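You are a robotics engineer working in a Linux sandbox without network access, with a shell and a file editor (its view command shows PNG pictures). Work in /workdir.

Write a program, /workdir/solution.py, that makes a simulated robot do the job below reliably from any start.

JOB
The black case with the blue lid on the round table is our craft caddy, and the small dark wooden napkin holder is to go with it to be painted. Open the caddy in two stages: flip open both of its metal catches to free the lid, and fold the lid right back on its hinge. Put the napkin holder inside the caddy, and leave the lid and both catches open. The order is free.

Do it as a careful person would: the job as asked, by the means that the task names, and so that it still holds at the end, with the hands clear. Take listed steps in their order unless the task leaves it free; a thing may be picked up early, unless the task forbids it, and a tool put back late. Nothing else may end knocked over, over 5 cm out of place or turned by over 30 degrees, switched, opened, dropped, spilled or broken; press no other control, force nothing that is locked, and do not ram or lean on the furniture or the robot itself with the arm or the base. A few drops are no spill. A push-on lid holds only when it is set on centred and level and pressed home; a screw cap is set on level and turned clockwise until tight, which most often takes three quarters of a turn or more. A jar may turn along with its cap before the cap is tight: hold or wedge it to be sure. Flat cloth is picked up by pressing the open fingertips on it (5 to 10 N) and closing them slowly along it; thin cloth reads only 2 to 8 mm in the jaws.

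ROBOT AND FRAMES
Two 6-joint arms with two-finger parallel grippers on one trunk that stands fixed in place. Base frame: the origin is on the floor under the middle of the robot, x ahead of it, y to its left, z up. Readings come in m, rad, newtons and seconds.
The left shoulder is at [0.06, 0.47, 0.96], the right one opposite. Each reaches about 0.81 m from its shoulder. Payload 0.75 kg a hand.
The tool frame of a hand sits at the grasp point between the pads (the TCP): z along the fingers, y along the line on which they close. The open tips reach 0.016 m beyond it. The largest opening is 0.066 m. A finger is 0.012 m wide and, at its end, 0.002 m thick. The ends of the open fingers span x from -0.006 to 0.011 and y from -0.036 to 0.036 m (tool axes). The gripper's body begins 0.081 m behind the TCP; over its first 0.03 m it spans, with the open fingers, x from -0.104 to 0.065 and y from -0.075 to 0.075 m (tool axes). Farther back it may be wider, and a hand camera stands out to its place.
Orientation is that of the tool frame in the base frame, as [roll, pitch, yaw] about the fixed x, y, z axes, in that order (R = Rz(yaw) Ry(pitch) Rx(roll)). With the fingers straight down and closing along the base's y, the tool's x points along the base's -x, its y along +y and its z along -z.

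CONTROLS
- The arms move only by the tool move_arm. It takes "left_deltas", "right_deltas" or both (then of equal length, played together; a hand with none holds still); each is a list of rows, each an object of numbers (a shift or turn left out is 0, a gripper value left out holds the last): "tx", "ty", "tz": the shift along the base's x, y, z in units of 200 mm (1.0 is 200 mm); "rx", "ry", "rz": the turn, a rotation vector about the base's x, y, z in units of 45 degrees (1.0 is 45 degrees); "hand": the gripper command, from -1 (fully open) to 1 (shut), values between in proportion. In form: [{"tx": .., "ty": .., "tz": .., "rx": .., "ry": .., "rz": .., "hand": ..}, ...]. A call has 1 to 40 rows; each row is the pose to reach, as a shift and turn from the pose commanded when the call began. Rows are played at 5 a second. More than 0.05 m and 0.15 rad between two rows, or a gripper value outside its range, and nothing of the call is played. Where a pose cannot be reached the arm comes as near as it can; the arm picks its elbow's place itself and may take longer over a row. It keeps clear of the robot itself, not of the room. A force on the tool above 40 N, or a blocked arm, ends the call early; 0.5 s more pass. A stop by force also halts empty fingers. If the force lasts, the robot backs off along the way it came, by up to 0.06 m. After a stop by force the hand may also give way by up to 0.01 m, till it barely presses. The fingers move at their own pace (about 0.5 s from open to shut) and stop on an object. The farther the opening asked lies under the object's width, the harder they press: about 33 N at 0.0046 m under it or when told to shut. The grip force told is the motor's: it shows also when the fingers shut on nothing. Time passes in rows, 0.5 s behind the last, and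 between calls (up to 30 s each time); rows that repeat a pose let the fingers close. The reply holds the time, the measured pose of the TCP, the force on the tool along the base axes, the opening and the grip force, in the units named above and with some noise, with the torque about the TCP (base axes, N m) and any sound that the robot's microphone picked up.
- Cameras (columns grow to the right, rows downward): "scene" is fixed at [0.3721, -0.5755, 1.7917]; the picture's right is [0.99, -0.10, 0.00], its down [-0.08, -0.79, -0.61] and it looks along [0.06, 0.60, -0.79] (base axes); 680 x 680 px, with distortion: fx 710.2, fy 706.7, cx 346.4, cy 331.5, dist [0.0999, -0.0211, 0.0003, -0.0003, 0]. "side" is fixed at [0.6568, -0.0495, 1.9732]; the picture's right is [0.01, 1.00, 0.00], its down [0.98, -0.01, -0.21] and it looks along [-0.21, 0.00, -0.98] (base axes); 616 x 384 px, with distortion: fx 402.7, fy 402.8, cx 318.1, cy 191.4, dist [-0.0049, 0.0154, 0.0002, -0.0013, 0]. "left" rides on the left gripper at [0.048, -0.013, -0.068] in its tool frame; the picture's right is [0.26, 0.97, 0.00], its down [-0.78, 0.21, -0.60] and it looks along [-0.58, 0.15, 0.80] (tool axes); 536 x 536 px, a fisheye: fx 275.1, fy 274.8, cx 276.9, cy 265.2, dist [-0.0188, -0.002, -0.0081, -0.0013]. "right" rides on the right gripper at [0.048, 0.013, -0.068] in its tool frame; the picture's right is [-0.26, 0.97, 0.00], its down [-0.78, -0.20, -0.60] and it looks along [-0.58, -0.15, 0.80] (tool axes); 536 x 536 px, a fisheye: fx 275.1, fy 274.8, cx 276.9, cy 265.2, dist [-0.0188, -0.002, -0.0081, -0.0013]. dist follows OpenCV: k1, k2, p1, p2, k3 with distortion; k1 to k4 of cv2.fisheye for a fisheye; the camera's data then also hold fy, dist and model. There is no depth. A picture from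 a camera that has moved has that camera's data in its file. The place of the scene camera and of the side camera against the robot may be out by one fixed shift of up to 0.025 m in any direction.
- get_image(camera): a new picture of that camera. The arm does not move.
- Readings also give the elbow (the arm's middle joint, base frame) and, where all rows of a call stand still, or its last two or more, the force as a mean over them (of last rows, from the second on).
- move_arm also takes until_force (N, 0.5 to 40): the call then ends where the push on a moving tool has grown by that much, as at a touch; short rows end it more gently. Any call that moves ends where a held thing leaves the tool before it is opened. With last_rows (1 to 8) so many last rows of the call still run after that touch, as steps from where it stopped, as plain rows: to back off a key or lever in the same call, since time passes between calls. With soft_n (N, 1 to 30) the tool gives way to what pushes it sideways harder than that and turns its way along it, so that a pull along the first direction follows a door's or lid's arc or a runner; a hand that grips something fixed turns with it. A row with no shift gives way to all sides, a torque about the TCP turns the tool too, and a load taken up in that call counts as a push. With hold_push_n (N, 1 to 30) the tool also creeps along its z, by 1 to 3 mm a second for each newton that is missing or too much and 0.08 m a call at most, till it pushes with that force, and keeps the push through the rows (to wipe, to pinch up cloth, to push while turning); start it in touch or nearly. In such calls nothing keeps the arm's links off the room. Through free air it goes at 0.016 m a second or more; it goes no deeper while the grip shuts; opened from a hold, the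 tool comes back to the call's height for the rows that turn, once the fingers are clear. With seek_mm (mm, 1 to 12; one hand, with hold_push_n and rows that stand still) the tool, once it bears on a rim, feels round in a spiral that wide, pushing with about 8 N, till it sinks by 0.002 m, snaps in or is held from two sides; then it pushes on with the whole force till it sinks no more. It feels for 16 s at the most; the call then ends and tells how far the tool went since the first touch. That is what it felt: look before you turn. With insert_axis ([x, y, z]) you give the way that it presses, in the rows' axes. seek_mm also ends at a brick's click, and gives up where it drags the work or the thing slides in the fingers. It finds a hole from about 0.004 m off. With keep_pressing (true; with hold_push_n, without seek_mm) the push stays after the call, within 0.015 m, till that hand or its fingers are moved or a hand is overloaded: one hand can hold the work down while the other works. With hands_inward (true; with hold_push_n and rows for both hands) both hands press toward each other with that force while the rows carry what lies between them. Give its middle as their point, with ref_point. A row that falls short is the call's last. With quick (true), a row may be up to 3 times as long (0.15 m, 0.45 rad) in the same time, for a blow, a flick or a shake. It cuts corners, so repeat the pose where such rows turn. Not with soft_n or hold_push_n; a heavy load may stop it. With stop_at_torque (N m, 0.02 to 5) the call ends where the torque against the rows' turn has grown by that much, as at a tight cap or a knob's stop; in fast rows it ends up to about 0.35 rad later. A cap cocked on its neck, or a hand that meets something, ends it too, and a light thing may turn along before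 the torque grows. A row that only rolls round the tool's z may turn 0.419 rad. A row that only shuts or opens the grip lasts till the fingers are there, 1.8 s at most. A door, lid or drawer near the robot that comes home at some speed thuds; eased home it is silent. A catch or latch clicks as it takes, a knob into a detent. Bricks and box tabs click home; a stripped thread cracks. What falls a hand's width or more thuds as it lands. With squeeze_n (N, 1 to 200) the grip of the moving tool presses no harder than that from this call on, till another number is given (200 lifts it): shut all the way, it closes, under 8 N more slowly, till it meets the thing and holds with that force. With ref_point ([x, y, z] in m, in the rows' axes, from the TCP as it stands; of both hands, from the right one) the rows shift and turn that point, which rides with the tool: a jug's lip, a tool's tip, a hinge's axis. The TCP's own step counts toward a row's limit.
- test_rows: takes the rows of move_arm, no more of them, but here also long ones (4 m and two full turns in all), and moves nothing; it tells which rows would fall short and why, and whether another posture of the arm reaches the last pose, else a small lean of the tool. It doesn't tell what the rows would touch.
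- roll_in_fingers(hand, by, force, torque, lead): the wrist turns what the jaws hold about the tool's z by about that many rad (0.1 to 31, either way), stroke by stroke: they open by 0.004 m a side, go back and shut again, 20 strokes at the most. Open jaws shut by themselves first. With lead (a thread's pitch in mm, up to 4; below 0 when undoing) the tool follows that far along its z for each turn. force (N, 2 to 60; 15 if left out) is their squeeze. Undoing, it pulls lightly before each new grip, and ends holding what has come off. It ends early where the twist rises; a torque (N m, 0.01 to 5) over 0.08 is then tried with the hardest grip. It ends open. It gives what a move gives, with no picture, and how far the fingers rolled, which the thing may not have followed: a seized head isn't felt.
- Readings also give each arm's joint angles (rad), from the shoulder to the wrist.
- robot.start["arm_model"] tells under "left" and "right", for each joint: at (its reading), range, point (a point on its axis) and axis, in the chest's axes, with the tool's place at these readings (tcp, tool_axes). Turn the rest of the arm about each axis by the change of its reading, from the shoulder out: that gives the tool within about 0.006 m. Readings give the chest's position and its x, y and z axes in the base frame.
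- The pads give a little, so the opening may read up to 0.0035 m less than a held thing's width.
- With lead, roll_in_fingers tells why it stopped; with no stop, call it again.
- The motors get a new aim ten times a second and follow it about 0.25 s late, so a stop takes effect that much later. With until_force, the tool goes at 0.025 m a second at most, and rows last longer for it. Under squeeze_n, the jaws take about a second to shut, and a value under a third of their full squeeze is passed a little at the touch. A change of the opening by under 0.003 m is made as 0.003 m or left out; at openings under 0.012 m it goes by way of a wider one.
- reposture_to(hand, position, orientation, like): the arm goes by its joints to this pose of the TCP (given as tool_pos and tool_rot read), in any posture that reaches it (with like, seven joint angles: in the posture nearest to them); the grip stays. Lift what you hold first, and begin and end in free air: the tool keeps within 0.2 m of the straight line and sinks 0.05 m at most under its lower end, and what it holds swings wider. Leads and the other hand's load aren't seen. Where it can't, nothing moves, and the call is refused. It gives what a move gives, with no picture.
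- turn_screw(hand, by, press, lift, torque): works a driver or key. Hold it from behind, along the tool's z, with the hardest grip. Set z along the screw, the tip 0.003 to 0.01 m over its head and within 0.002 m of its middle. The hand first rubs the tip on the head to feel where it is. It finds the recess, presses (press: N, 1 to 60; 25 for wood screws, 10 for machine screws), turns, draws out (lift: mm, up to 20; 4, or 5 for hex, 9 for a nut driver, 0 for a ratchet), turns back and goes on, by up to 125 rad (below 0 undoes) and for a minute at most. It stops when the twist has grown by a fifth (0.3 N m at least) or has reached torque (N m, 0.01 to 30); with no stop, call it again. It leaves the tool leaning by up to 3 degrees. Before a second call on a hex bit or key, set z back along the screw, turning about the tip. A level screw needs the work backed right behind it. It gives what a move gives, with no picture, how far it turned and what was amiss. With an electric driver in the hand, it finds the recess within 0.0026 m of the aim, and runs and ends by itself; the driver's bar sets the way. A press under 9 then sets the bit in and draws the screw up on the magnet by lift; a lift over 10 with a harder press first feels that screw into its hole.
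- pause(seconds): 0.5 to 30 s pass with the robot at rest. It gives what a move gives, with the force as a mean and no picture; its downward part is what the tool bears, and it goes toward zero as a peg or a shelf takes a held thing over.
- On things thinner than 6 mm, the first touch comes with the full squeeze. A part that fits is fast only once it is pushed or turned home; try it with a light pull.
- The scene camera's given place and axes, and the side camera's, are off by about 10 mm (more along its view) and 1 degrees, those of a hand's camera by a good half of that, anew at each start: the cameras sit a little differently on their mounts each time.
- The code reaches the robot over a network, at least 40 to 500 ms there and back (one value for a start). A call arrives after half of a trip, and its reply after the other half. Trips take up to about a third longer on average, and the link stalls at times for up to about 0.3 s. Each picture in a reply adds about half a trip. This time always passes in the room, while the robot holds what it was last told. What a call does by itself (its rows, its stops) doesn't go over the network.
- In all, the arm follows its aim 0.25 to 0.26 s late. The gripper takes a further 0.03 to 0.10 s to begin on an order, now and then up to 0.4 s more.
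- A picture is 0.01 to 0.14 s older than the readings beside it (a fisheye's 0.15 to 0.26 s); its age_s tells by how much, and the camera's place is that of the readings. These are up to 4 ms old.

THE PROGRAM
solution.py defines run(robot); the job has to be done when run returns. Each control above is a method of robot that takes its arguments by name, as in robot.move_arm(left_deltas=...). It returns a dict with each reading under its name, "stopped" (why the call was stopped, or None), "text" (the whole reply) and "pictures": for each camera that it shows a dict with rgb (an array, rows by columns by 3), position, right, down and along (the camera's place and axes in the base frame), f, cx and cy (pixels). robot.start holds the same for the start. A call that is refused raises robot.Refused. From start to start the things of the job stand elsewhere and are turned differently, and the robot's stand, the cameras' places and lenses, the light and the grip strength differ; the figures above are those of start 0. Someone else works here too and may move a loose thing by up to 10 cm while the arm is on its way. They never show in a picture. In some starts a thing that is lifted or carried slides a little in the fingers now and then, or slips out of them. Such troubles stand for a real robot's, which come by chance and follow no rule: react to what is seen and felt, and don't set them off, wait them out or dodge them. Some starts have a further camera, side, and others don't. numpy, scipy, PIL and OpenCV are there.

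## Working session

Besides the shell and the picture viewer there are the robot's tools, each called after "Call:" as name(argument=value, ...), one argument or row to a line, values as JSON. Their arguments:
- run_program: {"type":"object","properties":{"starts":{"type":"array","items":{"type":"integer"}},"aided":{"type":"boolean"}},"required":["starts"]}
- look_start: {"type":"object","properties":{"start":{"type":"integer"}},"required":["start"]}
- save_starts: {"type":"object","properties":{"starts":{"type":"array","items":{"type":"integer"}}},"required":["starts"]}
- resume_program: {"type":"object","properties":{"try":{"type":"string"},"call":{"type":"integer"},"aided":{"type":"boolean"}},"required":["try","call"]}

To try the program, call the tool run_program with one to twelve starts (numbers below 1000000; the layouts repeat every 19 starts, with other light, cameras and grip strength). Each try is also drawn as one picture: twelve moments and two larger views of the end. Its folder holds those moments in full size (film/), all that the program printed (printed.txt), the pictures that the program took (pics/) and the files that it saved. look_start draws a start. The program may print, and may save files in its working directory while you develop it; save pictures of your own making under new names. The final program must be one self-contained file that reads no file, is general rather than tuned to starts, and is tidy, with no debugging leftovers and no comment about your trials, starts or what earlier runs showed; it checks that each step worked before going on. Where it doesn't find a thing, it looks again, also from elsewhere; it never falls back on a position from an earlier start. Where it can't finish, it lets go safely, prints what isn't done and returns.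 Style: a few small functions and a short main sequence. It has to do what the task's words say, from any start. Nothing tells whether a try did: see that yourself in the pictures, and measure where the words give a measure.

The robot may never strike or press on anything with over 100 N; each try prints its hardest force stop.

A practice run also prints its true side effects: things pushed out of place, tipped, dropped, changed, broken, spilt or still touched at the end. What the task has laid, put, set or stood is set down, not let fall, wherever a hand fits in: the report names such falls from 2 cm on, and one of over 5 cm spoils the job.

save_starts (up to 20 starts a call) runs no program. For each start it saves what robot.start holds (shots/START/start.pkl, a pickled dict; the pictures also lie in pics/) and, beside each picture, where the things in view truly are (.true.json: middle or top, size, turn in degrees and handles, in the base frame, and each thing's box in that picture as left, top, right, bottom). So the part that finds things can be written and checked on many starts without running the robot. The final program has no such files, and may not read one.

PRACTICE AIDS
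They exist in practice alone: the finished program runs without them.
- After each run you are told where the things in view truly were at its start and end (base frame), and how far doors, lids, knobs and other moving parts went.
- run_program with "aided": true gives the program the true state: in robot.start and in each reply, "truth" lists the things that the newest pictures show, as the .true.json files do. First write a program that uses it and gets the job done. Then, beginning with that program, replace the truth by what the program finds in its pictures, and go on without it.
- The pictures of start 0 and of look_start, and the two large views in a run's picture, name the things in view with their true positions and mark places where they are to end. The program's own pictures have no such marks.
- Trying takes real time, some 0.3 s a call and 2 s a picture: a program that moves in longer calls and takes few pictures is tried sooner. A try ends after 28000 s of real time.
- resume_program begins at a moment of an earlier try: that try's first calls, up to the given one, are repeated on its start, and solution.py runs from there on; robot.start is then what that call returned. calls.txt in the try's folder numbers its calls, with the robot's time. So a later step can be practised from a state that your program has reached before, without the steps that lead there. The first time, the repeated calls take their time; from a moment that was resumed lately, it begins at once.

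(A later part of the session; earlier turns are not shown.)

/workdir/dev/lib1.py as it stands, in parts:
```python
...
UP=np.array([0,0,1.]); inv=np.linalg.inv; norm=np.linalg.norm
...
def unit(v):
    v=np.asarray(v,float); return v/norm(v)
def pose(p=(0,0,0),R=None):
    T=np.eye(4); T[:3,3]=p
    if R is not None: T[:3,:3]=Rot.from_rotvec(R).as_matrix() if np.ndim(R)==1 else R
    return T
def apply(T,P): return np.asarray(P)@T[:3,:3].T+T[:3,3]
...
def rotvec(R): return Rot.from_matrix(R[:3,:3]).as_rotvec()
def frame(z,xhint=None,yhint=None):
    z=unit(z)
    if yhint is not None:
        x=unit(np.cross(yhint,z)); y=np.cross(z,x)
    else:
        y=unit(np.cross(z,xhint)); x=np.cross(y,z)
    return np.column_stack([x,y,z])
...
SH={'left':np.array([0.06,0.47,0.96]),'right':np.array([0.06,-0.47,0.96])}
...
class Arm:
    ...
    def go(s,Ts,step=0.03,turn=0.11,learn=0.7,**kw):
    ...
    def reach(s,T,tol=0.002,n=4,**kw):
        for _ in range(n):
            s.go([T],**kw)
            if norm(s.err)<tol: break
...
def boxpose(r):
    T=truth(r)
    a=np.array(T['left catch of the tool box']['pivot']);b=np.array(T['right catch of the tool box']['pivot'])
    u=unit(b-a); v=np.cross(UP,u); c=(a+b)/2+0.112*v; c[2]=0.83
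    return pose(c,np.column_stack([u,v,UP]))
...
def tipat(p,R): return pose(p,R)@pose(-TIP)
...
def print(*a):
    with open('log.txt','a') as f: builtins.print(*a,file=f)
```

```bash
cd /workdir; cat dev/lib1.py; cat dev/lay.py dev/p1.py dev/lg.sh
```

```text
import itertools, copy, pickle, time
import numpy as np, cv2
from scipy.spatial import ConvexHull
from scipy.spatial.transform import Rotation as Rot
from scipy.ndimage import map_coordinates, gaussian_filter
np.set_printoptions(precision=4, suppress=True, linewidth=200)
UP=np.array([0,0,1.]); inv=np.linalg.inv; norm=np.linalg.norm
BLUE,METAL,DARK,SKIP,BACK=2,1,0,9,-1
def unit(v):
    v=np.asarray(v,float); return v/norm(v)
def pose(p=(0,0,0),R=None):
    T=np.eye(4); T[:3,3]=p
    if R is not None: T[:3,:3]=Rot.from_rotvec(R).as_matrix() if np.ndim(R)==1 else R
    return T
def apply(T,P): return np.asarray(P)@T[:3,:3].T+T[:3,3]
def about(point,rotvec): return pose(point,rotvec)@pose(-np.asarray(point))
def rotvec(R): return Rot.from_matrix(R[:3,:3]).as_rotvec()
def frame(z,xhint=None,yhint=None):
    z=unit(z)
    if yhint is not None:
        x=unit(np.cross(yhint,z)); y=np.cross(z,x)
    else:
        y=unit(np.cross(z,xhint)); x=np.cross(y,z)
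    return np.column_stack([x,y,z])
def proj(p,X):
    k=p['dist']; x,y,z=np.moveaxis(np.asarray(X),-1,0)
    if p['model']=='fisheye':
        r=np.hypot(x,y)+1e-12; t=np.arctan2(r,z)
        s=t*np.polyval([*k[::-1],1],np.minimum(t,1.3)**2)/r; a,b=x*s,y*s
    else:
        x,y=x/z,y/z; r2=x*x+y*y; s=1+r2*(k[0]+r2*(k[1]+r2*k[4]))
        a=x*s+2*k[2]*x*y+k[3]*(r2+2*x*x); b=y*s+k[2]*(r2+2*y*y)+2*k[3]*x*y
    return np.stack([p['f']*a+p['cx'],p['fy']*b+p['cy']],-1)
def campose(p): return pose(p['position'],Rot.from_matrix(np.column_stack([p['right'],p['down'],p['along']])).as_matrix())
class Solid:
    def __init__(s,pts,kind):
        h=ConvexHull(pts); s.pts=np.asarray(pts,float); s.kind=kind; s.faces=h.equations
        s.edges=np.array([(i,j,*np.delete(h.simplices[i],k)) for i in range(len(h.simplices)) for k,j in enumerate(h.neighbors[i]) if i<j])
        s.planes=np.unique(h.equations.round(7),axis=0)
    def at(s,T,kind=None):
        o=copy.copy(s); o.pts=apply(T,s.pts); Ti=inv(T); o.faces=s.faces@Ti; o.planes=s.planes@Ti
        if kind is not None:o.kind=kind
        return o
    def outline(s,gap):
        front=s.faces[:,3]>0; e=s.edges[front[s.edges[:,0]]!=front[s.edges[:,1]]]
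        a,b=s.pts[e[:,2]],s.pts[e[:,3]]; n=np.cross(a,b); ln=norm(n,axis=1)
        k=np.maximum(1,np.round(ln/norm(a,axis=1)/norm(b,axis=1)/gap)).astype(int)
        n*=(np.sign(-n@s.pts.mean(0))/ln)[:,None]
        i=np.repeat(np.arange(len(k)),k); t=(np.arange(len(i))-(np.cumsum(k)-k)[i]+.5)/k[i]
        return a[i]+t[:,None]*(b-a)[i],n[i]
    def hit(s,D):
        den=D@s.planes[:,:3].T; t=-s.planes[:,3]/np.where(np.abs(den)<1e-12,1e-12,den)
        a=np.where(den<0,t,0).max(1); b=np.where(den>=0,t,np.inf).min(1)
        return np.where(a<b,a,np.inf)
def block(u,v,z): return np.array(list(itertools.product(u,v,z)),float)
def ring(a,b,z,r=0.0135):
    return np.array([(su*(a-r+r*np.cos(x)),sv*(b-r+r*np.sin(x)),z) for su in(-1,1) for sv in(-1,1) for x in np.linspace(0,np.pi/2,4)])
BODY=Solid(np.vstack([ring(0.1933,0.0971,0),ring(0.1995,0.1037,0.123)]),DARK)
LID=[Solid(np.vstack([ring(0.2,0.104,0.124)]+[ring(0.1836+0.0146*np.cos(x),0.0875+0.0146*np.cos(x),0.1645+0.0146*np.sin(x)) for x in np.linspace(0.1,np.pi/2,4)]),BLUE),
     Solid(block([-0.034,0.034],[-0.1102,-0.1],[0.127,0.133]),BLUE),
     Solid(block([-0.068,0.068],[-0.0103,0.0103],[0.188,0.1946]),METAL)]+[
     Solid(np.vstack([block([s*0.068],[-0.0103,0.0103],[0.188,0.1946]),block([s*0.084,s*0.076],[-0.0103,0.0103],[0.179])]),METAL) for s in(-1,1)]
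CATCH=[Solid(block([-0.0163,0.0163],v,z),METAL) for v,z in[([-0.116,-0.112],[0.102,0.1844]),([-0.116,-0.0846],[0.1814,0.1844])]]+[Solid(block([-0.0103,0.0103],[-0.131,-0.116],[0.170,0.176]),METAL)]
MOUNT=Solid(block([-0.024,0.024],[-0.111,-0.1],[0.092,0.138]),SKIP)
HINGE=np.array([0,0.106,0.124]); PIVOT=np.array([0,-0.112,0.104])
def lidT(a): return about(HINGE,[-np.radians(a),0,0])
def catchT(u,a): return pose([u,0,0])@about(PIVOT,[np.radians(a),0,0])
def caddy(catches=(0,0),lid=0):
    S=[BODY]+[s.at(lidT(lid)) for s in LID]
    for u,a in zip((-0.112,0.112),catches): S+=[s.at(catchT(u,a)) for s in CATCH]+[MOUNT.at(pose([u,0,0]))]
    return S
FTIP=np.vstack([block([-0.0006,0.0093],[0,0.002],[0.0153]),block([-0.0175,0.02],[0.0044,0.022],[-0.035])])
FREAR=block([-0.024,0.03],[0.004,0.04],[-0.031,-0.085])
FINGERS={s:[Solid(FTIP*[1,s,1],DARK),Solid(FREAR*[1,s,1],SKIP)] for s in(-1,1)}
def fingers(width,kind=None): return [f.at(pose([0,s*width/2,0]),kind) for s in(-1,1) for f in FINGERS[s]]
def edgepts(solids,f,gap=5):
    out=[s.outline(gap/f) if s.kind!=SKIP else (np.zeros((0,3)),)*2 for s in solids]
    X,N=[np.vstack(a) for a in zip(*out)]; I=np.repeat(np.arange(len(out)),[len(o[0]) for o in out])
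    N=N*norm(X,axis=1)[:,None]/f
    D=np.vstack([X+k*N for k in(-2.5,-0.3,0.3,3)]); T=np.array([s.hit(D) for s in solids])
    who=np.where(np.isfinite(T.min(0)),T.argmin(0),-1).reshape(4,-1)
    ki2,ki,ko,ko2=np.array([s.kind for s in solids]+[BACK])[who]
    ok=(who[1]==I)&(ki2==ki)&(ko==ko2)&(ko!=SKIP)&(ko!=ki)&((ki==BLUE)|(ko==BLUE)|((ki==DARK)&(ko==BACK)))
    return X[ok],N[ok],np.sign(ki-ko)[ok]
def blueness(pic):
    a=pic['rgb'].astype(np.float32); return a[...,2]-a[...,0]
def darkness(pic): return -pic['rgb'][...,0].astype(np.float32)
def sample(pic,g,X):
    px=proj(pic,X); return map_coordinates(g,[px[...,1],px[...,0]],order=1,cval=np.nan)
def measure(pic,g,solids,K):
    X,N,S=edgepts(solids,pic['f'])
    val=sample(pic,g,X[:,None]+np.arange(-K-3,K+4)[:,None]*N[:,None])*S[:,None]
    seen=np.isfinite(val[:,K+3]); X,N,val=X[seen],N[seen],val[seen]
    step=np.nan_to_num(np.lib.stride_tricks.sliding_window_view(val,7,1)@[.2,.4,.4,0,-.4,-.4,-.2])
    j=(np.minimum(step,60+0.2*step)*(1-0.5*(np.arange(-K,K+1)/K)**2)).argmax(1)
    jj=np.clip(j,1,2*K-1); r=np.arange(len(j)); a,b,c=step[r,jj-1],step[r,jj],step[r,jj+1]
    off=jj-K+np.clip((a-c)/(2*np.minimum(a+c-2*b,-1e-6)),-1,1)
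    return X,N,off,(b>14)&(j==jj)
def refine(pic,g,solids,T,fixed=(),Ks=(24,16,10,6,4,3),sig=(0.08,0.03)):
    tot=np.zeros(6); L=np.diag(np.repeat(sig,3)**-2.)
    for K in Ks:
        X,N,off,ok=measure(pic,g,[s.at(T) for s in solids]+list(fixed),K)
        J=(np.hstack([np.cross(X,N),N])/(N*N).sum(1)[:,None])[ok]; y=off[ok]; x=np.zeros(6)
        for it in range(8):
            sg=max(0.7,K*0.6**it*0.7); w=0.2/(1+((y-J@x)/sg)**2)**2/sg**2
            H=J.T@(w[:,None]*J)+L; x=np.linalg.solve(H,J.T@(w*y)-L@tot)
        tot+=x; T=pose(x[3:],x[:3])@T
    return T,dict(n=len(X),inl=int((np.abs(y-J@x)<1.2).sum()),sd=np.sqrt(np.diag(inv(H))).round(4))
def draw(pic,g,solids,k=2):
    im=cv2.resize(pic['rgb'],None,fx=k,fy=k,interpolation=cv2.INTER_CUBIC)
    X,N,off,ok=measure(pic,g,solids,4)
    for p,o,good in zip(proj(pic,X),off,ok):
        cv2.circle(im,tuple(((p+.5)*k*16-8).astype(int)),20,(0,255,0) if good and abs(o)<1.2 else (255,255,0) if good else (255,0,0),-1,cv2.LINE_AA,4)
    return im
def toolpose(r,side): return pose(r[side+'_tool_pos'],Rot.from_euler('xyz',r[side+'_tool_rot']).as_matrix())
def calibrate(pic,T,width):
    S=fingers(width); g=darkness(pic); X,N,_=edgepts([s.at(T) for s in S],pic['f'],8)
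    G=block(np.arange(-12,13,1.5),np.arange(-12,13,1.5),np.arange(-24,25,2))[:,None]/1000; gs=gaussian_filter(g,2)
    sc=np.nan_to_num(np.clip(sample(pic,gs,X-4*N+G)-sample(pic,gs,X+4*N+G),-30,30)).mean(1)
    return refine(pic,g,S,pose(G[sc.argmax(),0])@T,Ks=(8,5,3,3),sig=(0.005,0.01))
def fk(m,q):
    T=pose([0,0,0.96])
    for p,a,d in zip(m['point'],m['axis'],np.array(q)-m['at']): T=T@about(p,np.array(a)*d)
    return T@pose(m['tcp'],np.array(m['tool_axes']).T)
def iknum(m,T,q):
    q=np.array(q,float)
    def err(q):
        F=fk(m,q); return np.r_[T[:3,3]-F[:3,3],0.2*rotvec(T@inv(F))]
    for _ in range(5):
        e=err(q); J=np.array([(e-err(q+1e-4*d))/1e-4 for d in np.eye(7)]).T
        q+=np.linalg.solve(J.T@J+1e-6*np.eye(7),J.T@e)
    return q
SH={'left':np.array([0.06,0.47,0.96]),'right':np.array([0.06,-0.47,0.96])}
def ik(side,T):
    w=T[:3,3]-0.2*T[:3,2]-SH[side]; d=norm(w); az=np.arctan2(w[1],w[0]); dd=min(d,0.6057)
    a2=np.arccos(w[2]/d)-np.arccos((0.3058**2+dd*dd-0.09)/(2*0.3058*dd)); a3=np.arccos((dd*dd-0.3058**2-0.09)/(2*0.3058*0.3))
    M=Rot.from_euler('ZY',[az,a2+a3]).as_matrix().T@T[:3,:3]
    return d,np.degrees([az,a2,a3,*Rot.from_matrix(M).as_euler('ZYZ')])
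def fk2(side,q):
    a=np.radians(q); R1=Rot.from_euler('ZY',[a[0],a[1]]).as_matrix(); R2=Rot.from_euler('ZY',[a[0],a[1]+a[2]]).as_matrix(); R=R2@Rot.from_euler('ZYZ',a[3:]).as_matrix()
    return pose(SH[side]+0.3058*R1[:,2]+0.3*R2[:,2]+0.2*R[:,2],R)
def sag(q,way):
    a=np.radians(q); r=0.3058*np.sin(a[1])+0.3*np.sin(a[1]+a[2])
    return np.array([0,2.3*r-0.45,1.1*np.sin(a[1]+a[2])**2,0,-0.45,0])-way*np.array([0.25,0.6+r,0.6,0.15,0.1,0.15])
def between(A,T,step,turn):
    w=rotvec(T@inv(A)); d=T[:3,3]-A[:3,3]
    n=int(max(1,np.ceil(norm(d)/step),np.ceil(norm(w)/turn)))
    return [pose(A[:3,3]+d*i/n,Rot.from_rotvec(w*i/n).as_matrix()@A[:3,:3]) for i in range(1,n+1)]
LOG=[]
class Arm:
    def __init__(s,robot,side):
        s.robot=robot; s.side=side; s.r=robot.start; s.cmd=s.read(); s.hand=-1; s.m=robot.start['arm_model'][side]
        pic=robot.start['pictures'][side]; s.eye,q=calibrate(pic,inv(campose(pic))@s.cmd,s.r[side+'_width']); print('calib',q)
        s.shift=np.zeros(3); s.turn=np.eye(3); s.box=np.eye(4); s.way=np.zeros(6); s.bias=np.zeros(6)
    def read(s): return toolpose(s.r,s.side)
    def true(s):
        T=s.read(); return pose(T[:3,3]+s.shift,T[:3,:3]@s.turn)
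    def tocmd(s,T): return pose(T[:3,3]-s.shift,T[:3,:3]@s.turn.T)
    def see(s,box,solids,tag=''):
        x=s.robot.get_image(camera=s.side); pic=x['pictures'][s.side]; s.truth=x.get('truth')
        F=[f.at(s.eye) for f in fingers(s.r[s.side+'_width'],SKIP)]
        T,q=refine(pic,blueness(pic),solids,s.eye@inv(s.true())@box,F)
        tool=box@inv(T)@s.eye; rd=s.read(); s.shift=tool[:3,3]-rd[:3,3]; s.turn=rd[:3,:3].T@tool[:3,:3]
        print('  see',tag,q['inl'],q['n'],'shift',(1000*s.shift).round(1),'turn(tool)',np.degrees(rotvec(s.turn)).round(1),'tip in box',(1000*apply(inv(box)@tool,[0.0045,0,0.0155])).round(1))
        LOG.append(('see',s.side,s.r[s.side+'_joint angles'],rd,tool,q))
        return pic
    def move(s,poses,hand=None,step=0.04,turn=0.13,hold=1,tag='',**kw):
        if hand is not None: s.hand=hand
        seq=[];A=s.cmd
        for T in poses:
            w=rotvec(T@inv(A)); d=T[:3,3]-A[:3,3]
            n=int(max(1,np.ceil(norm(d)/step),np.ceil(norm(w)/turn)))
            seq+=[pose(A[:3,3]+d*i/n,Rot.from_rotvec(w*i/n).as_matrix()@A[:3,:3]) for i in range(1,n+1)]; A=T
        seq+=[seq[-1]]*hold
        while seq:
            part,seq=seq[:40],seq[40:]
            rows=[dict(zip('tx ty tz rx ry rz hand'.split(),map(float,[*(T[:3,3]-s.cmd[:3,3])/0.2,*rotvec(T@inv(s.cmd))/(np.pi/4),s.hand]))) for T in part]
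            s.r=s.robot.move_arm(**{s.side+'_deltas':rows},**kw)
            s.cmd=part[-1]; M=s.read(); q=s.r[s.side+'_joint angles']; dq=np.radians(ik(s.side,M)[1]-ik(s.side,s.cmd)[1])
            LOG.append(('move',s.side,q,s.cmd,M,s.r[s.side+'_ft_force'],s.r[s.side+'_ft_torque'],tag))
            print(tag,s.side[0],'err',(1000*(M-s.cmd)[:3,3]).round(0),'dq',np.degrees(dq).round(1),'F',s.r[s.side+'_ft_force'],'w',s.r[s.side+'_width'],s.r[s.side+'_grip_force'],'d%.3f'%ik(s.side,s.cmd)[0],'tip',(1000*apply(inv(s.box)@s.true(),TIP)).round(1),state(s.r))
            for l in s.r['text'].split('\n'):
                if not l.startswith(('time','left','right','chest','stops so')): print('     >',l)
            if s.r['stopped']:
                s.cmd=M; break
        return s.r
    def go(s,Ts,step=0.03,turn=0.11,learn=0.7,**kw):
        A=s.read(); q0=ik(s.side,A)[1]; out=[]
        for T in Ts:
            T=s.tocmd(T)
            for P in between(A,T,step,turn):
                d,q=ik(s.side,P)
                if d>0.603: print('   !!! far',d)
                s.way=np.clip(s.way+(q-q0)/0.3,-1,1); q0=q; out.append(fk2(s.side,q-sag(q,s.way)-s.bias))
            A=T
        r=s.move(out,step=0.049,turn=0.149,**kw); s.err=(s.read()-A)[:3,3]
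        if not r['stopped']: s.bias+=learn*np.clip(ik(s.side,s.read())[1]-q,-1.5,1.5)
        print('      goal err',(1000*s.err).round(1),np.degrees(rotvec(s.read()@inv(A))).round(1),'bias',s.bias.round(1)); return r
    def reach(s,T,tol=0.002,n=4,**kw):
        for _ in range(n):
            s.go([T],**kw)
            if norm(s.err)<tol: break
    def settle(s,T,tol=0.002,n=3):
        for _ in range(n):
            M=s.true(); e=T[:3,3]-M[:3,3]
            if norm(e)<tol: break
            s.move([pose(s.cmd[:3,3]+0.8*e,s.cmd[:3,:3])],tag='  settle')
def truth(r):
    return {x['name']:x for x in r['truth']}
def state(r):
    if 'truth' not in r: return ''
    T=truth(r); return ' '.join(f"{T[k]['now']}" for k in T if 'tool box' in k and 'now' in T[k])+(str(T['tool box']['centre'])+str(T['tool box']['tilt']) if 'tool box' in T else '')
def boxpose(r):
    T=truth(r)
    a=np.array(T['left catch of the tool box']['pivot']);b=np.array(T['right catch of the tool box']['pivot'])
    u=unit(b-a); v=np.cross(UP,u); c=(a+b)/2+0.112*v; c[2]=0.83
    return pose(c,np.column_stack([u,v,UP]))
TIP=np.array([0.0045,0,0.0155])
def tipat(p,R): return pose(p,R)@pose(-TIP)
import builtins
def print(*a):
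    with open('log.txt','a') as f: builtins.print(*a,file=f)
import numpy as np
LAY={0:((.515,-.152,-15),(.511,.102,-57)),1:((.527,-.061,-9),(.563,.248,-100)),2:((.496,-.01,-159),(.516,.269,-104)),3:((.637,-.144,-12),(.549,.182,-88)),4:((.528,-.177,-30),(.506,.264,-47)),5:((.519,.055,-176),(.48,.302,37)),6:((.649,-.195,-41),(.544,.286,60)),7:((.619,-.299,-170),(.569,.132,-155)),8:((.641,-.141,-115),(.617,.196,-10)),9:((.505,-.287,166),(.528,.26,-69)),10:((.558,-.055,2),(.529,.391,-44)),11:((.522,-.105,-136),(.541,.234,-49)),12:((.5,-.016,-101),(.484,.289,15)),13:((.539,.019,-56),(.569,.329,118)),14:((.492,.087,7),(.573,.325,-168)),15:((.638,-.226,-87),(.423,.143,110)),16:((.494,-.163,-178),(.548,.33,4)),17:((.589,.017,-172),(.491,.253,178)),18:((.612,-.103,-138),(.475,.3,103))}
def load(*names):
    import glob
    g={}; exec(''.join(open(f).read() for f in sorted(glob.glob('/workdir/src/[0-9]*.py'))),g); return g
from lay import *; globals().update(load()); import time
P=lambda t:shift([t[0],t[1],TABLE])@spin(UP,float(t[2]))
def show(r,c):
    cost,side,path=r; q,d=joints(side,path); z=(inv(c)@path[2])[:3,2]
    return f"{cost:6.1f}{side[0]} d{d.max():.3f} z({z[0]:+.2f},{z[1]:+.2f})"
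for s,(b,h) in LAY.items():
    c,h=P(b),P(h); t=time.time(); shut={u:0 for u in CATCHES}; op={u:95 for u in CATCHES}
    print(f'{s:2}','REL',*[show(plan_release(c,shut,u,h),c) for u in CATCHES],'FOLD',*[f'{r[0]:5.1f}{r[1][0]}' for r in [plan_fold(c,op,u,h) for u in CATCHES]],'LIP',show(plan_lip(c,op,h),c),'HND',show(plan_handle(c,op,h),c),f'{time.time()-t:.1f}s')
#!/bin/bash
grep -v "goal err" $1/log.txt | sed -E 's/ [rl] err \[[^]]*\] dq \[[^]]*\]//; s/ +/ /g' | cut -c1-${2:-170}
```

```bash
cd /workdir/dev; python p1.py; cat mont.py vis0.py; ls ../shots/0 ../shots/0/pics; python mont.py ../view/m1.png 5 340 $(for s in $(seq 0 18); do ls ../shots/$s/pics/*scene.png; done)
```

```text
 0 REL    0.0r d0.532 z(+0.07,-0.19)    1.2r d0.544 z(+0.66,-0.03) FOLD   0.1r   0.6r LIP    0.1r d0.535 z(+0.17,+0.98) HND  208.9l d0.661 z(+0.74,-0.18) 1.2s
 1 REL    0.4r d0.543 z(+0.41,-0.17)    2.9r d0.570 z(+0.70,+0.11) FOLD   0.1r   1.4r LIP    0.6r d0.562 z(+0.17,+0.98) HND  203.5l d0.603 z(+0.74,-0.18) 1.0s
 2 REL    3.3l d0.562 z(-0.67,+0.23)    1.4r d0.553 z(-0.69,-0.14) FOLD   1.1l   0.3l LIP    4.4l d0.588 z(+0.34,+0.93) HND    0.8r d0.554 z(-0.64,-0.11) 1.1s
 3 REL    0.7r d0.543 z(+0.49,-0.08)    6.0r d0.593 z(+0.65,+0.38) FOLD   0.3r   3.3r LIP    1.7r d0.581 z(+0.17,+0.98) HND  218.3l d0.725 z(+0.74,-0.18) 0.8s
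 4 REL    0.1r d0.533 z(+0.21,-0.19)    1.1r d0.544 z(+0.61,-0.05) FOLD   0.1r   0.4r LIP    0.1r d0.518 z(+0.17,+0.98) HND  210.4l d0.674 z(+0.74,-0.18) 1.4s
 5 REL    3.0l d0.574 z(-0.70,+0.11)    0.4l d0.543 z(-0.34,-0.18) FOLD   1.7l   0.1l LIP  103.0l d0.579 z(-0.50,+0.86) HND  203.5r d0.601 z(-0.74,-0.18) 1.0s
 6 REL    1.7r d0.555 z(+0.61,+0.06)    3.5r d0.564 z(+0.67,+0.23) FOLD   0.3r   1.2r LIP    2.6r d0.585 z(+0.17,+0.98) HND  327.1l d0.768 z(+0.74,+0.00) 1.0s
 7 REL  205.7r d0.628 z(-0.74,-0.13)    0.3r d0.539 z(-0.34,-0.18) FOLD 203.9r   0.6r LIP  203.3r d0.598 z(-0.64,+0.76) HND    0.4r d0.545 z(-0.53,+0.00) 0.9s
 8 REL  205.7r d0.620 z(-0.74,+0.13)    0.7r d0.541 z(-0.53,-0.16) FOLD   4.6r   0.4r LIP    1.7r d0.586 z(-0.17,+0.98) HND  345.8r d0.845 z(-0.41,-0.00) 0.8s
 9 REL    2.8r d0.581 z(-0.66,-0.26)    0.2r d0.542 z(-0.21,-0.19) FOLD 103.9r   1.4r LIP  104.2r d0.582 z(-0.86,+0.50) HND    0.1r d0.538 z(-0.28,+0.00) 1.0s
10 REL    0.5r d0.540 z(+0.47,-0.17)    5.9r d0.589 z(+0.65,+0.38) FOLD   0.2r   3.1r LIP    1.0r d0.567 z(+0.17,+0.98) HND  206.0l d0.632 z(+0.74,-0.18) 0.9s
11 REL  204.4r d0.610 z(-0.75,+0.00)    0.2r d0.536 z(-0.28,-0.18) FOLD 103.4r   0.3r LIP    3.7r d0.595 z(-0.34,+0.93) HND  103.0r d0.588 z(-0.64,+0.00) 0.9s
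12 REL    0.9l d0.545 z(+0.55,-0.07)    0.4r d0.535 z(-0.41,-0.17) FOLD   0.3l   0.2r LIP    0.6r d0.554 z(-0.17,+0.98) HND  334.3r d0.801 z(-0.41,-0.00) 1.3s
13 REL    0.6l d0.542 z(+0.47,-0.17)    4.5r d0.590 z(-0.71,+0.26) FOLD   0.5l   0.9r LIP  202.7l d0.597 z(+0.50,+0.86) HND  313.6l d0.696 z(+0.41,-0.00) 1.0s
14 REL    1.3r d0.542 z(+0.66,-0.03)  207.1r d0.627 z(+0.71,+0.26) FOLD   0.5r 105.6r LIP  204.1r d0.620 z(+0.17,+0.98) HND    0.6l d0.552 z(+0.53,-0.12) 0.9s
15 REL    2.7r d0.580 z(-0.65,+0.08)    1.7r d0.552 z(-0.61,+0.06) FOLD   0.8r   0.2r LIP    1.6r d0.581 z(+0.17,+0.98) HND  428.7l d1.063 z(+0.41,+0.00) 1.1s
16 REL  106.3r d0.596 z(-0.58,-0.48)    0.5r d0.547 z(-0.41,-0.17) FOLD 205.3r   1.5l LIP  211.5l d0.686 z(+0.00,+0.99) HND    0.3r d0.527 z(-0.41,-0.13) 0.9s
17 REL  206.1l d0.615 z(-0.71,+0.26)    1.3l d0.545 z(-0.66,-0.03) FOLD   4.9l   0.5l LIP  203.8l d0.614 z(-0.17,+0.98) HND  203.8r d0.608 z(-0.74,-0.18) 0.7s
18 REL  210.5r d0.671 z(-0.75,+0.00)    0.7r d0.536 z(-0.53,-0.16) FOLD 207.6r   0.6r LIP  203.0r d0.600 z(-0.64,+0.76) HND  210.5r d0.673 z(-0.41,+0.00) 0.7s
import sys
from PIL import Image, ImageDraw
out,cols,size=sys.argv[1],int(sys.argv[2]),int(sys.argv[3]); fs=sys.argv[4:]
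rows=(len(fs)+cols-1)//cols
W=Image.new('RGB',(cols*size,rows*size))
for i,f in enumerate(fs):
    im=Image.open(f).convert('RGB'); k=size/max(im.size); im=im.resize((int(im.width*k),int(im.height*k)),Image.BICUBIC)
    ImageDraw.Draw(im).text((3,3),'/'.join(f.split('/')[-3::2]),fill='yellow'); W.paste(im,(size*(i%cols),size*(i//cols)))
W.save(out)
import numpy as np, cv2, json, pickle, glob
from PIL import Image
from scipy.spatial.transform import Rotation as Rot
from scipy.optimize import least_squares
np.set_printoptions(precision=4, suppress=True, linewidth=200)
def loadpic(f):
    d=json.load(open(f[:-4]+'.json')); d={k:(np.array(v) if isinstance(v,list) else v) for k,v in d.items()}
    d['rgb']=np.array(Image.open(f).convert('RGB')); return d
def camR(p):
    M=np.column_stack([p['right'],p['down'],p['along']]); U,_,V=np.linalg.svd(M); return U@V
def proj(p,X):
    X=np.atleast_2d(X); k=p['dist']
    if p['model']=='fisheye':
        r=np.hypot(X[:,0],X[:,1])+1e-12; t=np.arctan2(r,X[:,2]); t2=t*t
        s=t*(1+t2*(k[0]+t2*(k[1]+t2*(k[2]+t2*k[3]))))/r; x,y=X[:,0]*s,X[:,1]*s
    else:
        a,b=X[:,0]/X[:,2],X[:,1]/X[:,2]; r2=a*a+b*b; s=1+r2*(k[0]+r2*(k[1]+r2*k[4]))
        x=a*s+2*k[2]*a*b+k[3]*(r2+2*a*a); y=b*s+k[2]*(r2+2*b*b)+2*k[3]*a*b
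    return np.column_stack([p['f']*x+p['cx'],p['fy']*y+p['cy']])
def things(s):
    T={}
    for f in glob.glob(f'/workdir/shots/{s}/pics/*.true.json'):
        for t in json.load(open(f))['things']: T[t['name']]=t
    return T
def boxframe(T):
    a=np.array(T['left catch of the tool box']['pivot']);b=np.array(T['right catch of the tool box']['pivot'])
    u=(b-a)/np.linalg.norm(b-a); v=np.cross([0,0,1],u); c=(a+b)/2+0.112*v; c[2]=0.83
    return c,np.column_stack([u,v,[0,0,1]])
def zoom(f,x0,y0,x1,y1,k,out,step=10):
    im=np.array(Image.open(f).convert('RGB'))[y0:y1,x0:x1].astype(float)
    im=(255*(im/255)**0.75).astype(np.uint8)
    im=cv2.resize(im,None,fx=k,fy=k,interpolation=cv2.INTER_CUBIC)
    for x in range(-(-x0//step)*step,x1,step):
        X=int((x-x0+.5)*k); cv2.line(im,(X,0),(X,8),(255,255,0)); cv2.putText(im,str(x),(X-12,20),0,0.4,(255,255,0))
        for y in range(-(-y0//step)*step,y1,step): cv2.circle(im,(X,int((y-y0+.5)*k)),1,(0,255,0),-1)
    for y in range(-(-y0//step)*step,y1,step):
        Y=int((y-y0+.5)*k); cv2.putText(im,str(y),(2,Y+4),0,0.4,(255,255,0))
    Image.fromarray(im).save(out)
../shots/0:
pics
start.pkl

../shots/0/pics:
000_left.json
000_left.png
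000_left.true.json
000_right.json
000_right.png
000_right.true.json
000_scene.json
000_scene.png
000_scene.true.json
000_side.json
000_side.png
000_side.true.json
```

View /workdir/view/m1.png

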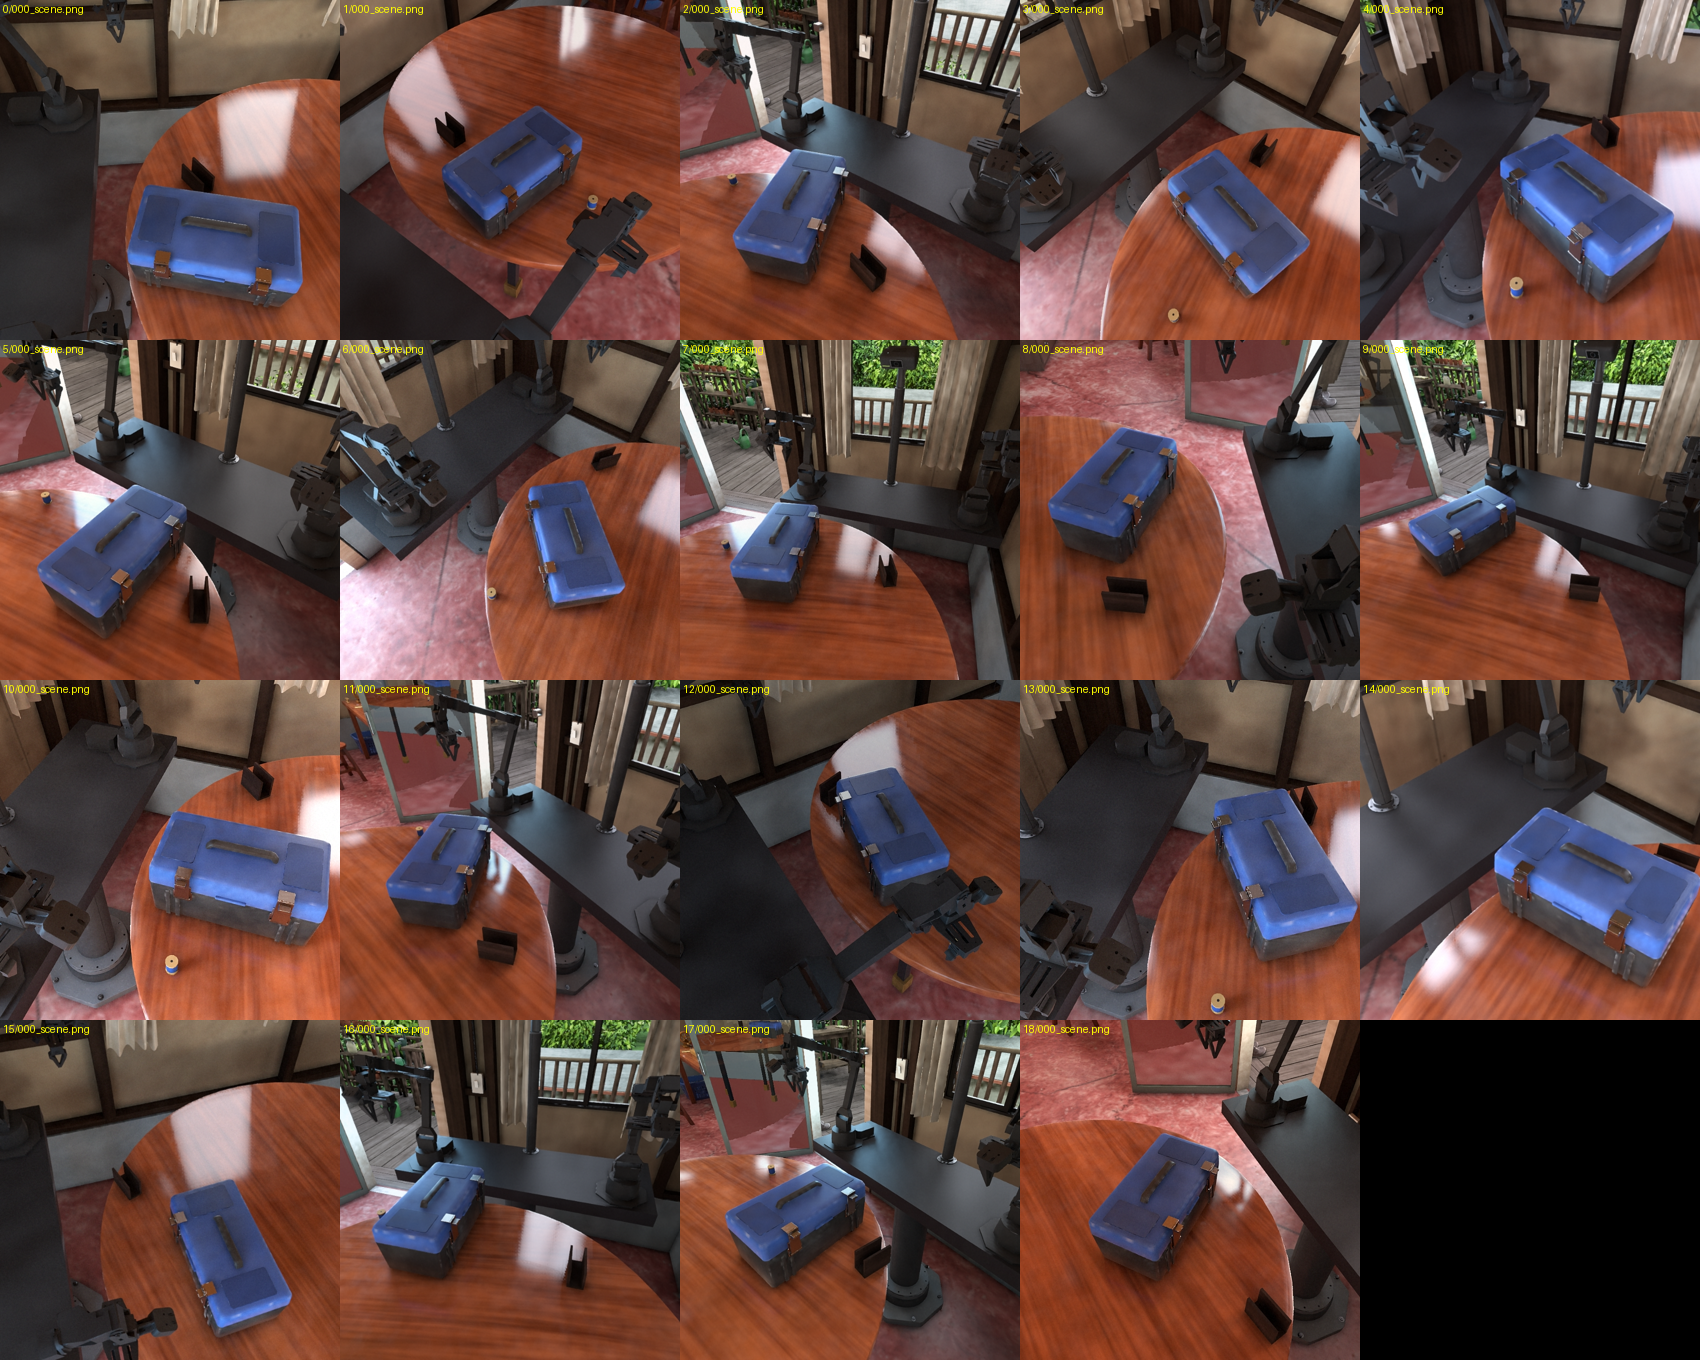

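```bash
cd /workdir/dev; cat e9.py; cat > e10.py <<'E'
def run(robot):
    box=boxpose(robot.start); a=Arm(robot,'right'); a.box=box
    p=apply(box,[-0.03,-0.04,0.179]); d=unit((p-SH['right'])*[1,1,0])
    z=unit(d*np.sin(np.radians(32))-UP*np.cos(np.radians(32))); R=frame(z,xhint=-d)
    a.go([pose([0.36,-0.36,1.16],R)],hand=1,tag='via')
    a.reach(tipat(p+0.03*UP-0.02*d,R),tag='above',n=2)
    for over,sg in((0.012,-1),(0.024,1),(0.024,-1)):
        a.reach(tipat(p+0.015*UP,R),tag='above',n=2)
        a.go([tipat(p-over*UP,R)],learn=0,step=0.01,tag='press')
        p=p+sg*0.05*d
        a.go([tipat(p-over*UP,R)],learn=0,step=0.008,tag='drag')
        a.go([tipat(p+0.03*UP,R)],learn=0,step=0.02,tag='up')
        x=robot.get_image(camera='scene'); b=boxpose(x); print('MOVED',over,sg,((b-box)[:2,3]@d[:2]).round(4),np.cross(d,(b-box)[:3,3])[2].round(4),np.degrees(rotvec(b@inv(box))[2]).round(1)); box=b
E
cat lib1.py e10.py > ../solution.py
```

```text
def run(robot):
    st=pickle.load(open('/workdir/shots/4/start.pkl','rb')); now=robot.start
    class P: start=st
    A=Arm(P,'right'); A.robot=robot; A.r=now; A.cmd=A.read()
    A.move([A.cmd],tag='sync')
    box=boxpose(A.r); A.box=box
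    at=lambda p,R:box@tipat(p,R)
    def ori(p,yaw=10):
        p,yaw=np.radians([p,yaw]); return frame([np.sin(yaw)*np.cos(p),np.cos(yaw)*np.cos(p),-np.sin(p)],xhint=[0,0,-1])
    T=at([0,-0.16,0.26],ori(15)); print(ik('right',T))
    A.go([at([0.05,-0.16,0.28],inv(box)[:3,:3]@A.read()[:3,:3])],tag='up')
    A.r=robot.reposture_to(hand='right',position=list(T[:3,3]),orientation=list(Rot.from_matrix(T[:3,:3]).as_euler('xyz'))); A.cmd=T; print(A.r['text'])
    A.go([at([0,-0.15,0.16],ori(10))],hold=2,tag='front',hand=-1); A.see(box,caddy((95,90)))
    A.go([at([0,-0.125,0.112],ori(10))],hand=1,tag='near')
    A.go([at([0,-0.1015,0.112],ori(10))],tag='touch',learn=0)
    robot.get_image(camera='scene')
    for a,v,z,p in[(0,-0.1025,0.121,10),(4,-0.1025,0.121,10),(8,-0.1025,0.121,12),(14,-0.098,0.118,22),(20,-0.085,0.115,28),(35,-0.08,0.124,28),(50,-0.08,0.124,28),(65,-0.08,0.124,28),(75,-0.08,0.124,28),(82,-0.08,0.124,28),(89,-0.08,0.124,28),(96,-0.08,0.124,28)]:
        A.go([at(apply(lidT(a),[0,v,z]),ori(p))],tag=f'lid{a}',step=0.012,learn=0)
        if a in(20,65): robot.get_image(camera='scene')
    A.go([at([0,-0.1,0.33],ori(40))],tag='off',hand=-1)
    for c in('scene','side','right'): robot.get_image(camera=c)
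```

Call:
run_program(
  starts=[0,4,8,9,15],
  aided=true,
)

```text
start 0: the program ran to its end; ended at 25 s after 18 calls; force stops 0; side effects: none; picture: runs/012_start0/film.png
truly, at the start (base frame, m): left catch of the tool box middle [0.378, -0.231, 0.987], turned to -0.0 degrees (shut 0.0, open 95.0); right catch of the tool box middle [0.594, -0.289, 0.987], turned to -0.0 degrees (shut 0.0, open 95.0); tool box lid middle [0.515, -0.153, 0.997], turned to -0.0 degrees (shut 0.0, open 105.0); napkin holder middle [0.511, 0.102, 0.867], turned -57.0 degrees; tool box middle [0.515, -0.152, 0.891], turned -15.0 degrees; blue reel of thread middle [0.5, -0.522, 0.85], turned 90.0 degrees
truly, at the end (base frame, m): left catch of the tool box middle [0.395, -0.216, 0.987], turned to -0.0 degrees (shut 0.0, open 95.0); right catch of the tool box middle [0.611, -0.278, 0.987], turned to 0.0 degrees (shut 0.0, open 95.0); tool box lid middle [0.533, -0.141, 0.997], turned to -0.0 degrees (shut 0.0, open 105.0); napkin holder middle [0.511, 0.102, 0.867], turned -57.0 degrees; tool box middle [0.534, -0.14, 0.891], turned -16.0 degrees; blue reel of thread middle [0.5, -0.522, 0.85], turned 90.0 degrees
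truly, parts that move: left catch of the tool box turns from 0 (shut) to 95 (open) degrees: -0 at the start, -0 to -0 on the way, -0 at the end; right catch of the tool box turns from 0 (shut) to 95 (open) degrees: -0 at the start, -0 to -0 on the way, 0 at the end; tool box lid turns from 0 (shut) to 105 (open) degrees: -0 at the start, -0 to -0 on the way, -0 at the end

start 4: the program ran to its end; ended at 27 s after 19 calls; force stops 0; side effects: none; picture: runs/012_start4/film.png
truly, at the start (base frame, m): left catch of the tool box middle [0.375, -0.217, 0.987], turned to -0.0 degrees (shut 0.0, open 95.0); right catch of the tool box middle [0.568, -0.33, 0.987], turned to -0.0 degrees (shut 0.0, open 95.0); tool box lid middle [0.527, -0.178, 0.997], turned to -0.0 degrees (shut 0.0, open 105.0); napkin holder middle [0.506, 0.264, 0.867], turned -47.0 degrees; tool box middle [0.528, -0.177, 0.891], turned -30.0 degrees; blue reel of thread middle [0.457, -0.4, 0.85], turned 90.0 degrees
truly, at the end (base frame, m): left catch of the tool box middle [0.416, -0.194, 0.987], turned to -0.0 degrees (shut 0.0, open 95.0); right catch of the tool box middle [0.61, -0.306, 0.987], turned to -0.0 degrees (shut 0.0, open 95.0); tool box lid middle [0.568, -0.154, 0.997], turned to -0.0 degrees (shut 0.0, open 105.0); napkin holder middle [0.506, 0.264, 0.867], turned -47.0 degrees; tool box middle [0.568, -0.153, 0.891], turned -30.0 degrees; blue reel of thread middle [0.457, -0.4, 0.85], turned 90.0 degrees
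truly, parts that move: left catch of the tool box turns from 0 (shut) to 95 (open) degrees: -0 at the start, -0 to -0 on the way, -0 at the end; right catch of the tool box turns from 0 (shut) to 95 (open) degrees: -0 at the start, -0 to -0 on the way, -0 at the end; tool box lid turns from 0 (shut) to 105 (open) degrees: -0 at the start, -0 to -0 on the way, -0 at the end

start 8: the program ran to its end; ended at 28 s after 21 calls; force stops 0; side effects: none; picture: runs/012_start8/film.png
truly, at the start (base frame, m): left catch of the tool box middle [0.588, 0.008, 0.987], turned to -0.0 degrees (shut 0.0, open 95.0); right catch of the tool box middle [0.492, -0.195, 0.987], turned to -0.0 degrees (shut 0.0, open 95.0); tool box lid middle [0.64, -0.141, 0.997], turned to -0.0 degrees (shut 0.0, open 105.0); napkin holder middle [0.617, 0.196, 0.867], turned -10.0 degrees; tool box middle [0.641, -0.141, 0.891], turned -115.0 degrees; blue reel of thread middle [0.55, -0.471, 0.85], turned 90.0 degrees
truly, at the end (base frame, m): left catch of the tool box middle [0.569, -0.004, 0.987], turned to -0.0 degrees (shut 0.0, open 95.0); right catch of the tool box middle [0.475, -0.207, 0.987], turned to -0.0 degrees (shut 0.0, open 95.0); tool box lid middle [0.622, -0.152, 0.997], turned to -0.0 degrees (shut 0.0, open 105.0); napkin holder middle [0.617, 0.196, 0.867], turned -10.0 degrees; tool box middle [0.623, -0.152, 0.891], turned -115.0 degrees; blue reel of thread middle [0.55, -0.471, 0.85], turned 90.0 degrees
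truly, parts that move: left catch of the tool box turns from 0 (shut) to 95 (open) degrees: -0 at the start, -0 to -0 on the way, -0 at the end; right catch of the tool box turns from 0 (shut) to 95 (open) degrees: -0 at the start, -0 to -0 on the way, -0 at the end; tool box lid turns from 0 (shut) to 105 (open) degrees: -0 at the start, -0 to -0 on the way, -0 at the end

start 9: the program ran to its end; ended at 27 s after 20 calls; force stops 0; side effects: none; picture: runs/012_start9/film.png
truly, at the start (base frame, m): left catch of the tool box middle [0.641, -0.207, 0.987], turned to 0.0 degrees (shut 0.0, open 95.0); right catch of the tool box middle [0.424, -0.151, 0.987], turned to 0.0 degrees (shut 0.0, open 95.0); tool box lid middle [0.505, -0.286, 0.997], turned to -0.0 degrees (shut 0.0, open 105.0); napkin holder middle [0.528, 0.26, 0.867], turned -69.0 degrees; tool box middle [0.505, -0.287, 0.891], turned 166.0 degrees; blue reel of thread middle [0.546, -0.5, 0.85], turned 90.0 degrees; table window left curtain middle [0.603, 0.716, 1.288], slid to 0.0 (shut 0.0, open 0.2)
truly, at the end (base frame, m): left catch of the tool box middle [0.627, -0.214, 0.987], turned to -0.0 degrees (shut 0.0, open 95.0); right catch of the tool box middle [0.41, -0.161, 0.987], turned to -0.0 degrees (shut 0.0, open 95.0); tool box lid middle [0.492, -0.295, 0.997], turned to -0.0 degrees (shut 0.0, open 105.0); napkin holder middle [0.528, 0.26, 0.867], turned -69.0 degrees; tool box middle [0.492, -0.296, 0.891], turned 166.0 degrees; blue reel of thread middle [0.546, -0.5, 0.85], turned 90.0 degrees; table window left curtain middle [0.603, 0.716, 1.288], slid to 0.0 (shut 0.0, open 0.2)
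truly, parts that move: left catch of the tool box turns from 0 (shut) to 95 (open) degrees: 0 at the start, 0 to 0 on the way, -0 at the end; right catch of the tool box turns from 0 (shut) to 95 (open) degrees: 0 at the start, 0 to 0 on the way, -0 at the end; tool box lid turns from 0 (shut) to 105 (open) degrees: -0 at the start, -0 to -0 on the way, -0 at the end; table window left curtain slides from 0 (shut) to 200 (open) mm: 0 at the start, 0 to 0 on the way, 0 at the end

start 15: the program ran to its end; ended at 32 s after 21 calls; force stops 0; side effects: none; picture: runs/012_start15/film.png
truly, at the start (base frame, m): left catch of the tool box middle [0.52, -0.121, 0.987], turned to -0.0 degrees (shut 0.0, open 95.0); right catch of the tool box middle [0.533, -0.345, 0.987], turned to -0.0 degrees (shut 0.0, open 95.0); tool box lid middle [0.637, -0.226, 0.997], turned to -0.0 degrees (shut 0.0, open 105.0); napkin holder middle [0.423, 0.143, 0.867], turned 110.0 degrees; tool box middle [0.638, -0.226, 0.891], turned -87.0 degrees; blue reel of thread middle [0.5, -0.564, 0.85], turned 90.0 degrees; table window left curtain middle [0.603, 0.716, 1.288], slid to 0.0 (shut 0.0, open 0.2)
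truly, at the end (base frame, m): left catch of the tool box middle [0.53, -0.106, 0.987], turned to 0.0 degrees (shut 0.0, open 95.0); right catch of the tool box middle [0.534, -0.33, 0.987], turned to -0.0 degrees (shut 0.0, open 95.0); tool box lid middle [0.643, -0.216, 0.997], turned to -0.0 degrees (shut 0.0, open 105.0); napkin holder middle [0.423, 0.143, 0.867], turned 110.0 degrees; tool box middle [0.644, -0.215, 0.891], turned -89.0 degrees; blue reel of thread middle [0.5, -0.564, 0.85], turned 90.0 degrees; table window left curtain middle [0.603, 0.716, 1.288], slid to 0.0 (shut 0.0, open 0.2)
truly, parts that move: left catch of the tool box turns from 0 (shut) to 95 (open) degrees: -0 at the start, -0 to -0 on the way, 0 at the end; right catch of the tool box turns from 0 (shut) to 95 (open) degrees: -0 at the start, -0 to -0 on the way, -0 at the end; tool box lid turns from 0 (shut) to 105 (open) degrees: -0 at the start, -0 to -0 on the way, -0 at the end; table window left curtain slides from 0 (shut) to 200 (open) mm: 0 at the start, 0 to 0 on the way, 0 at the end
```

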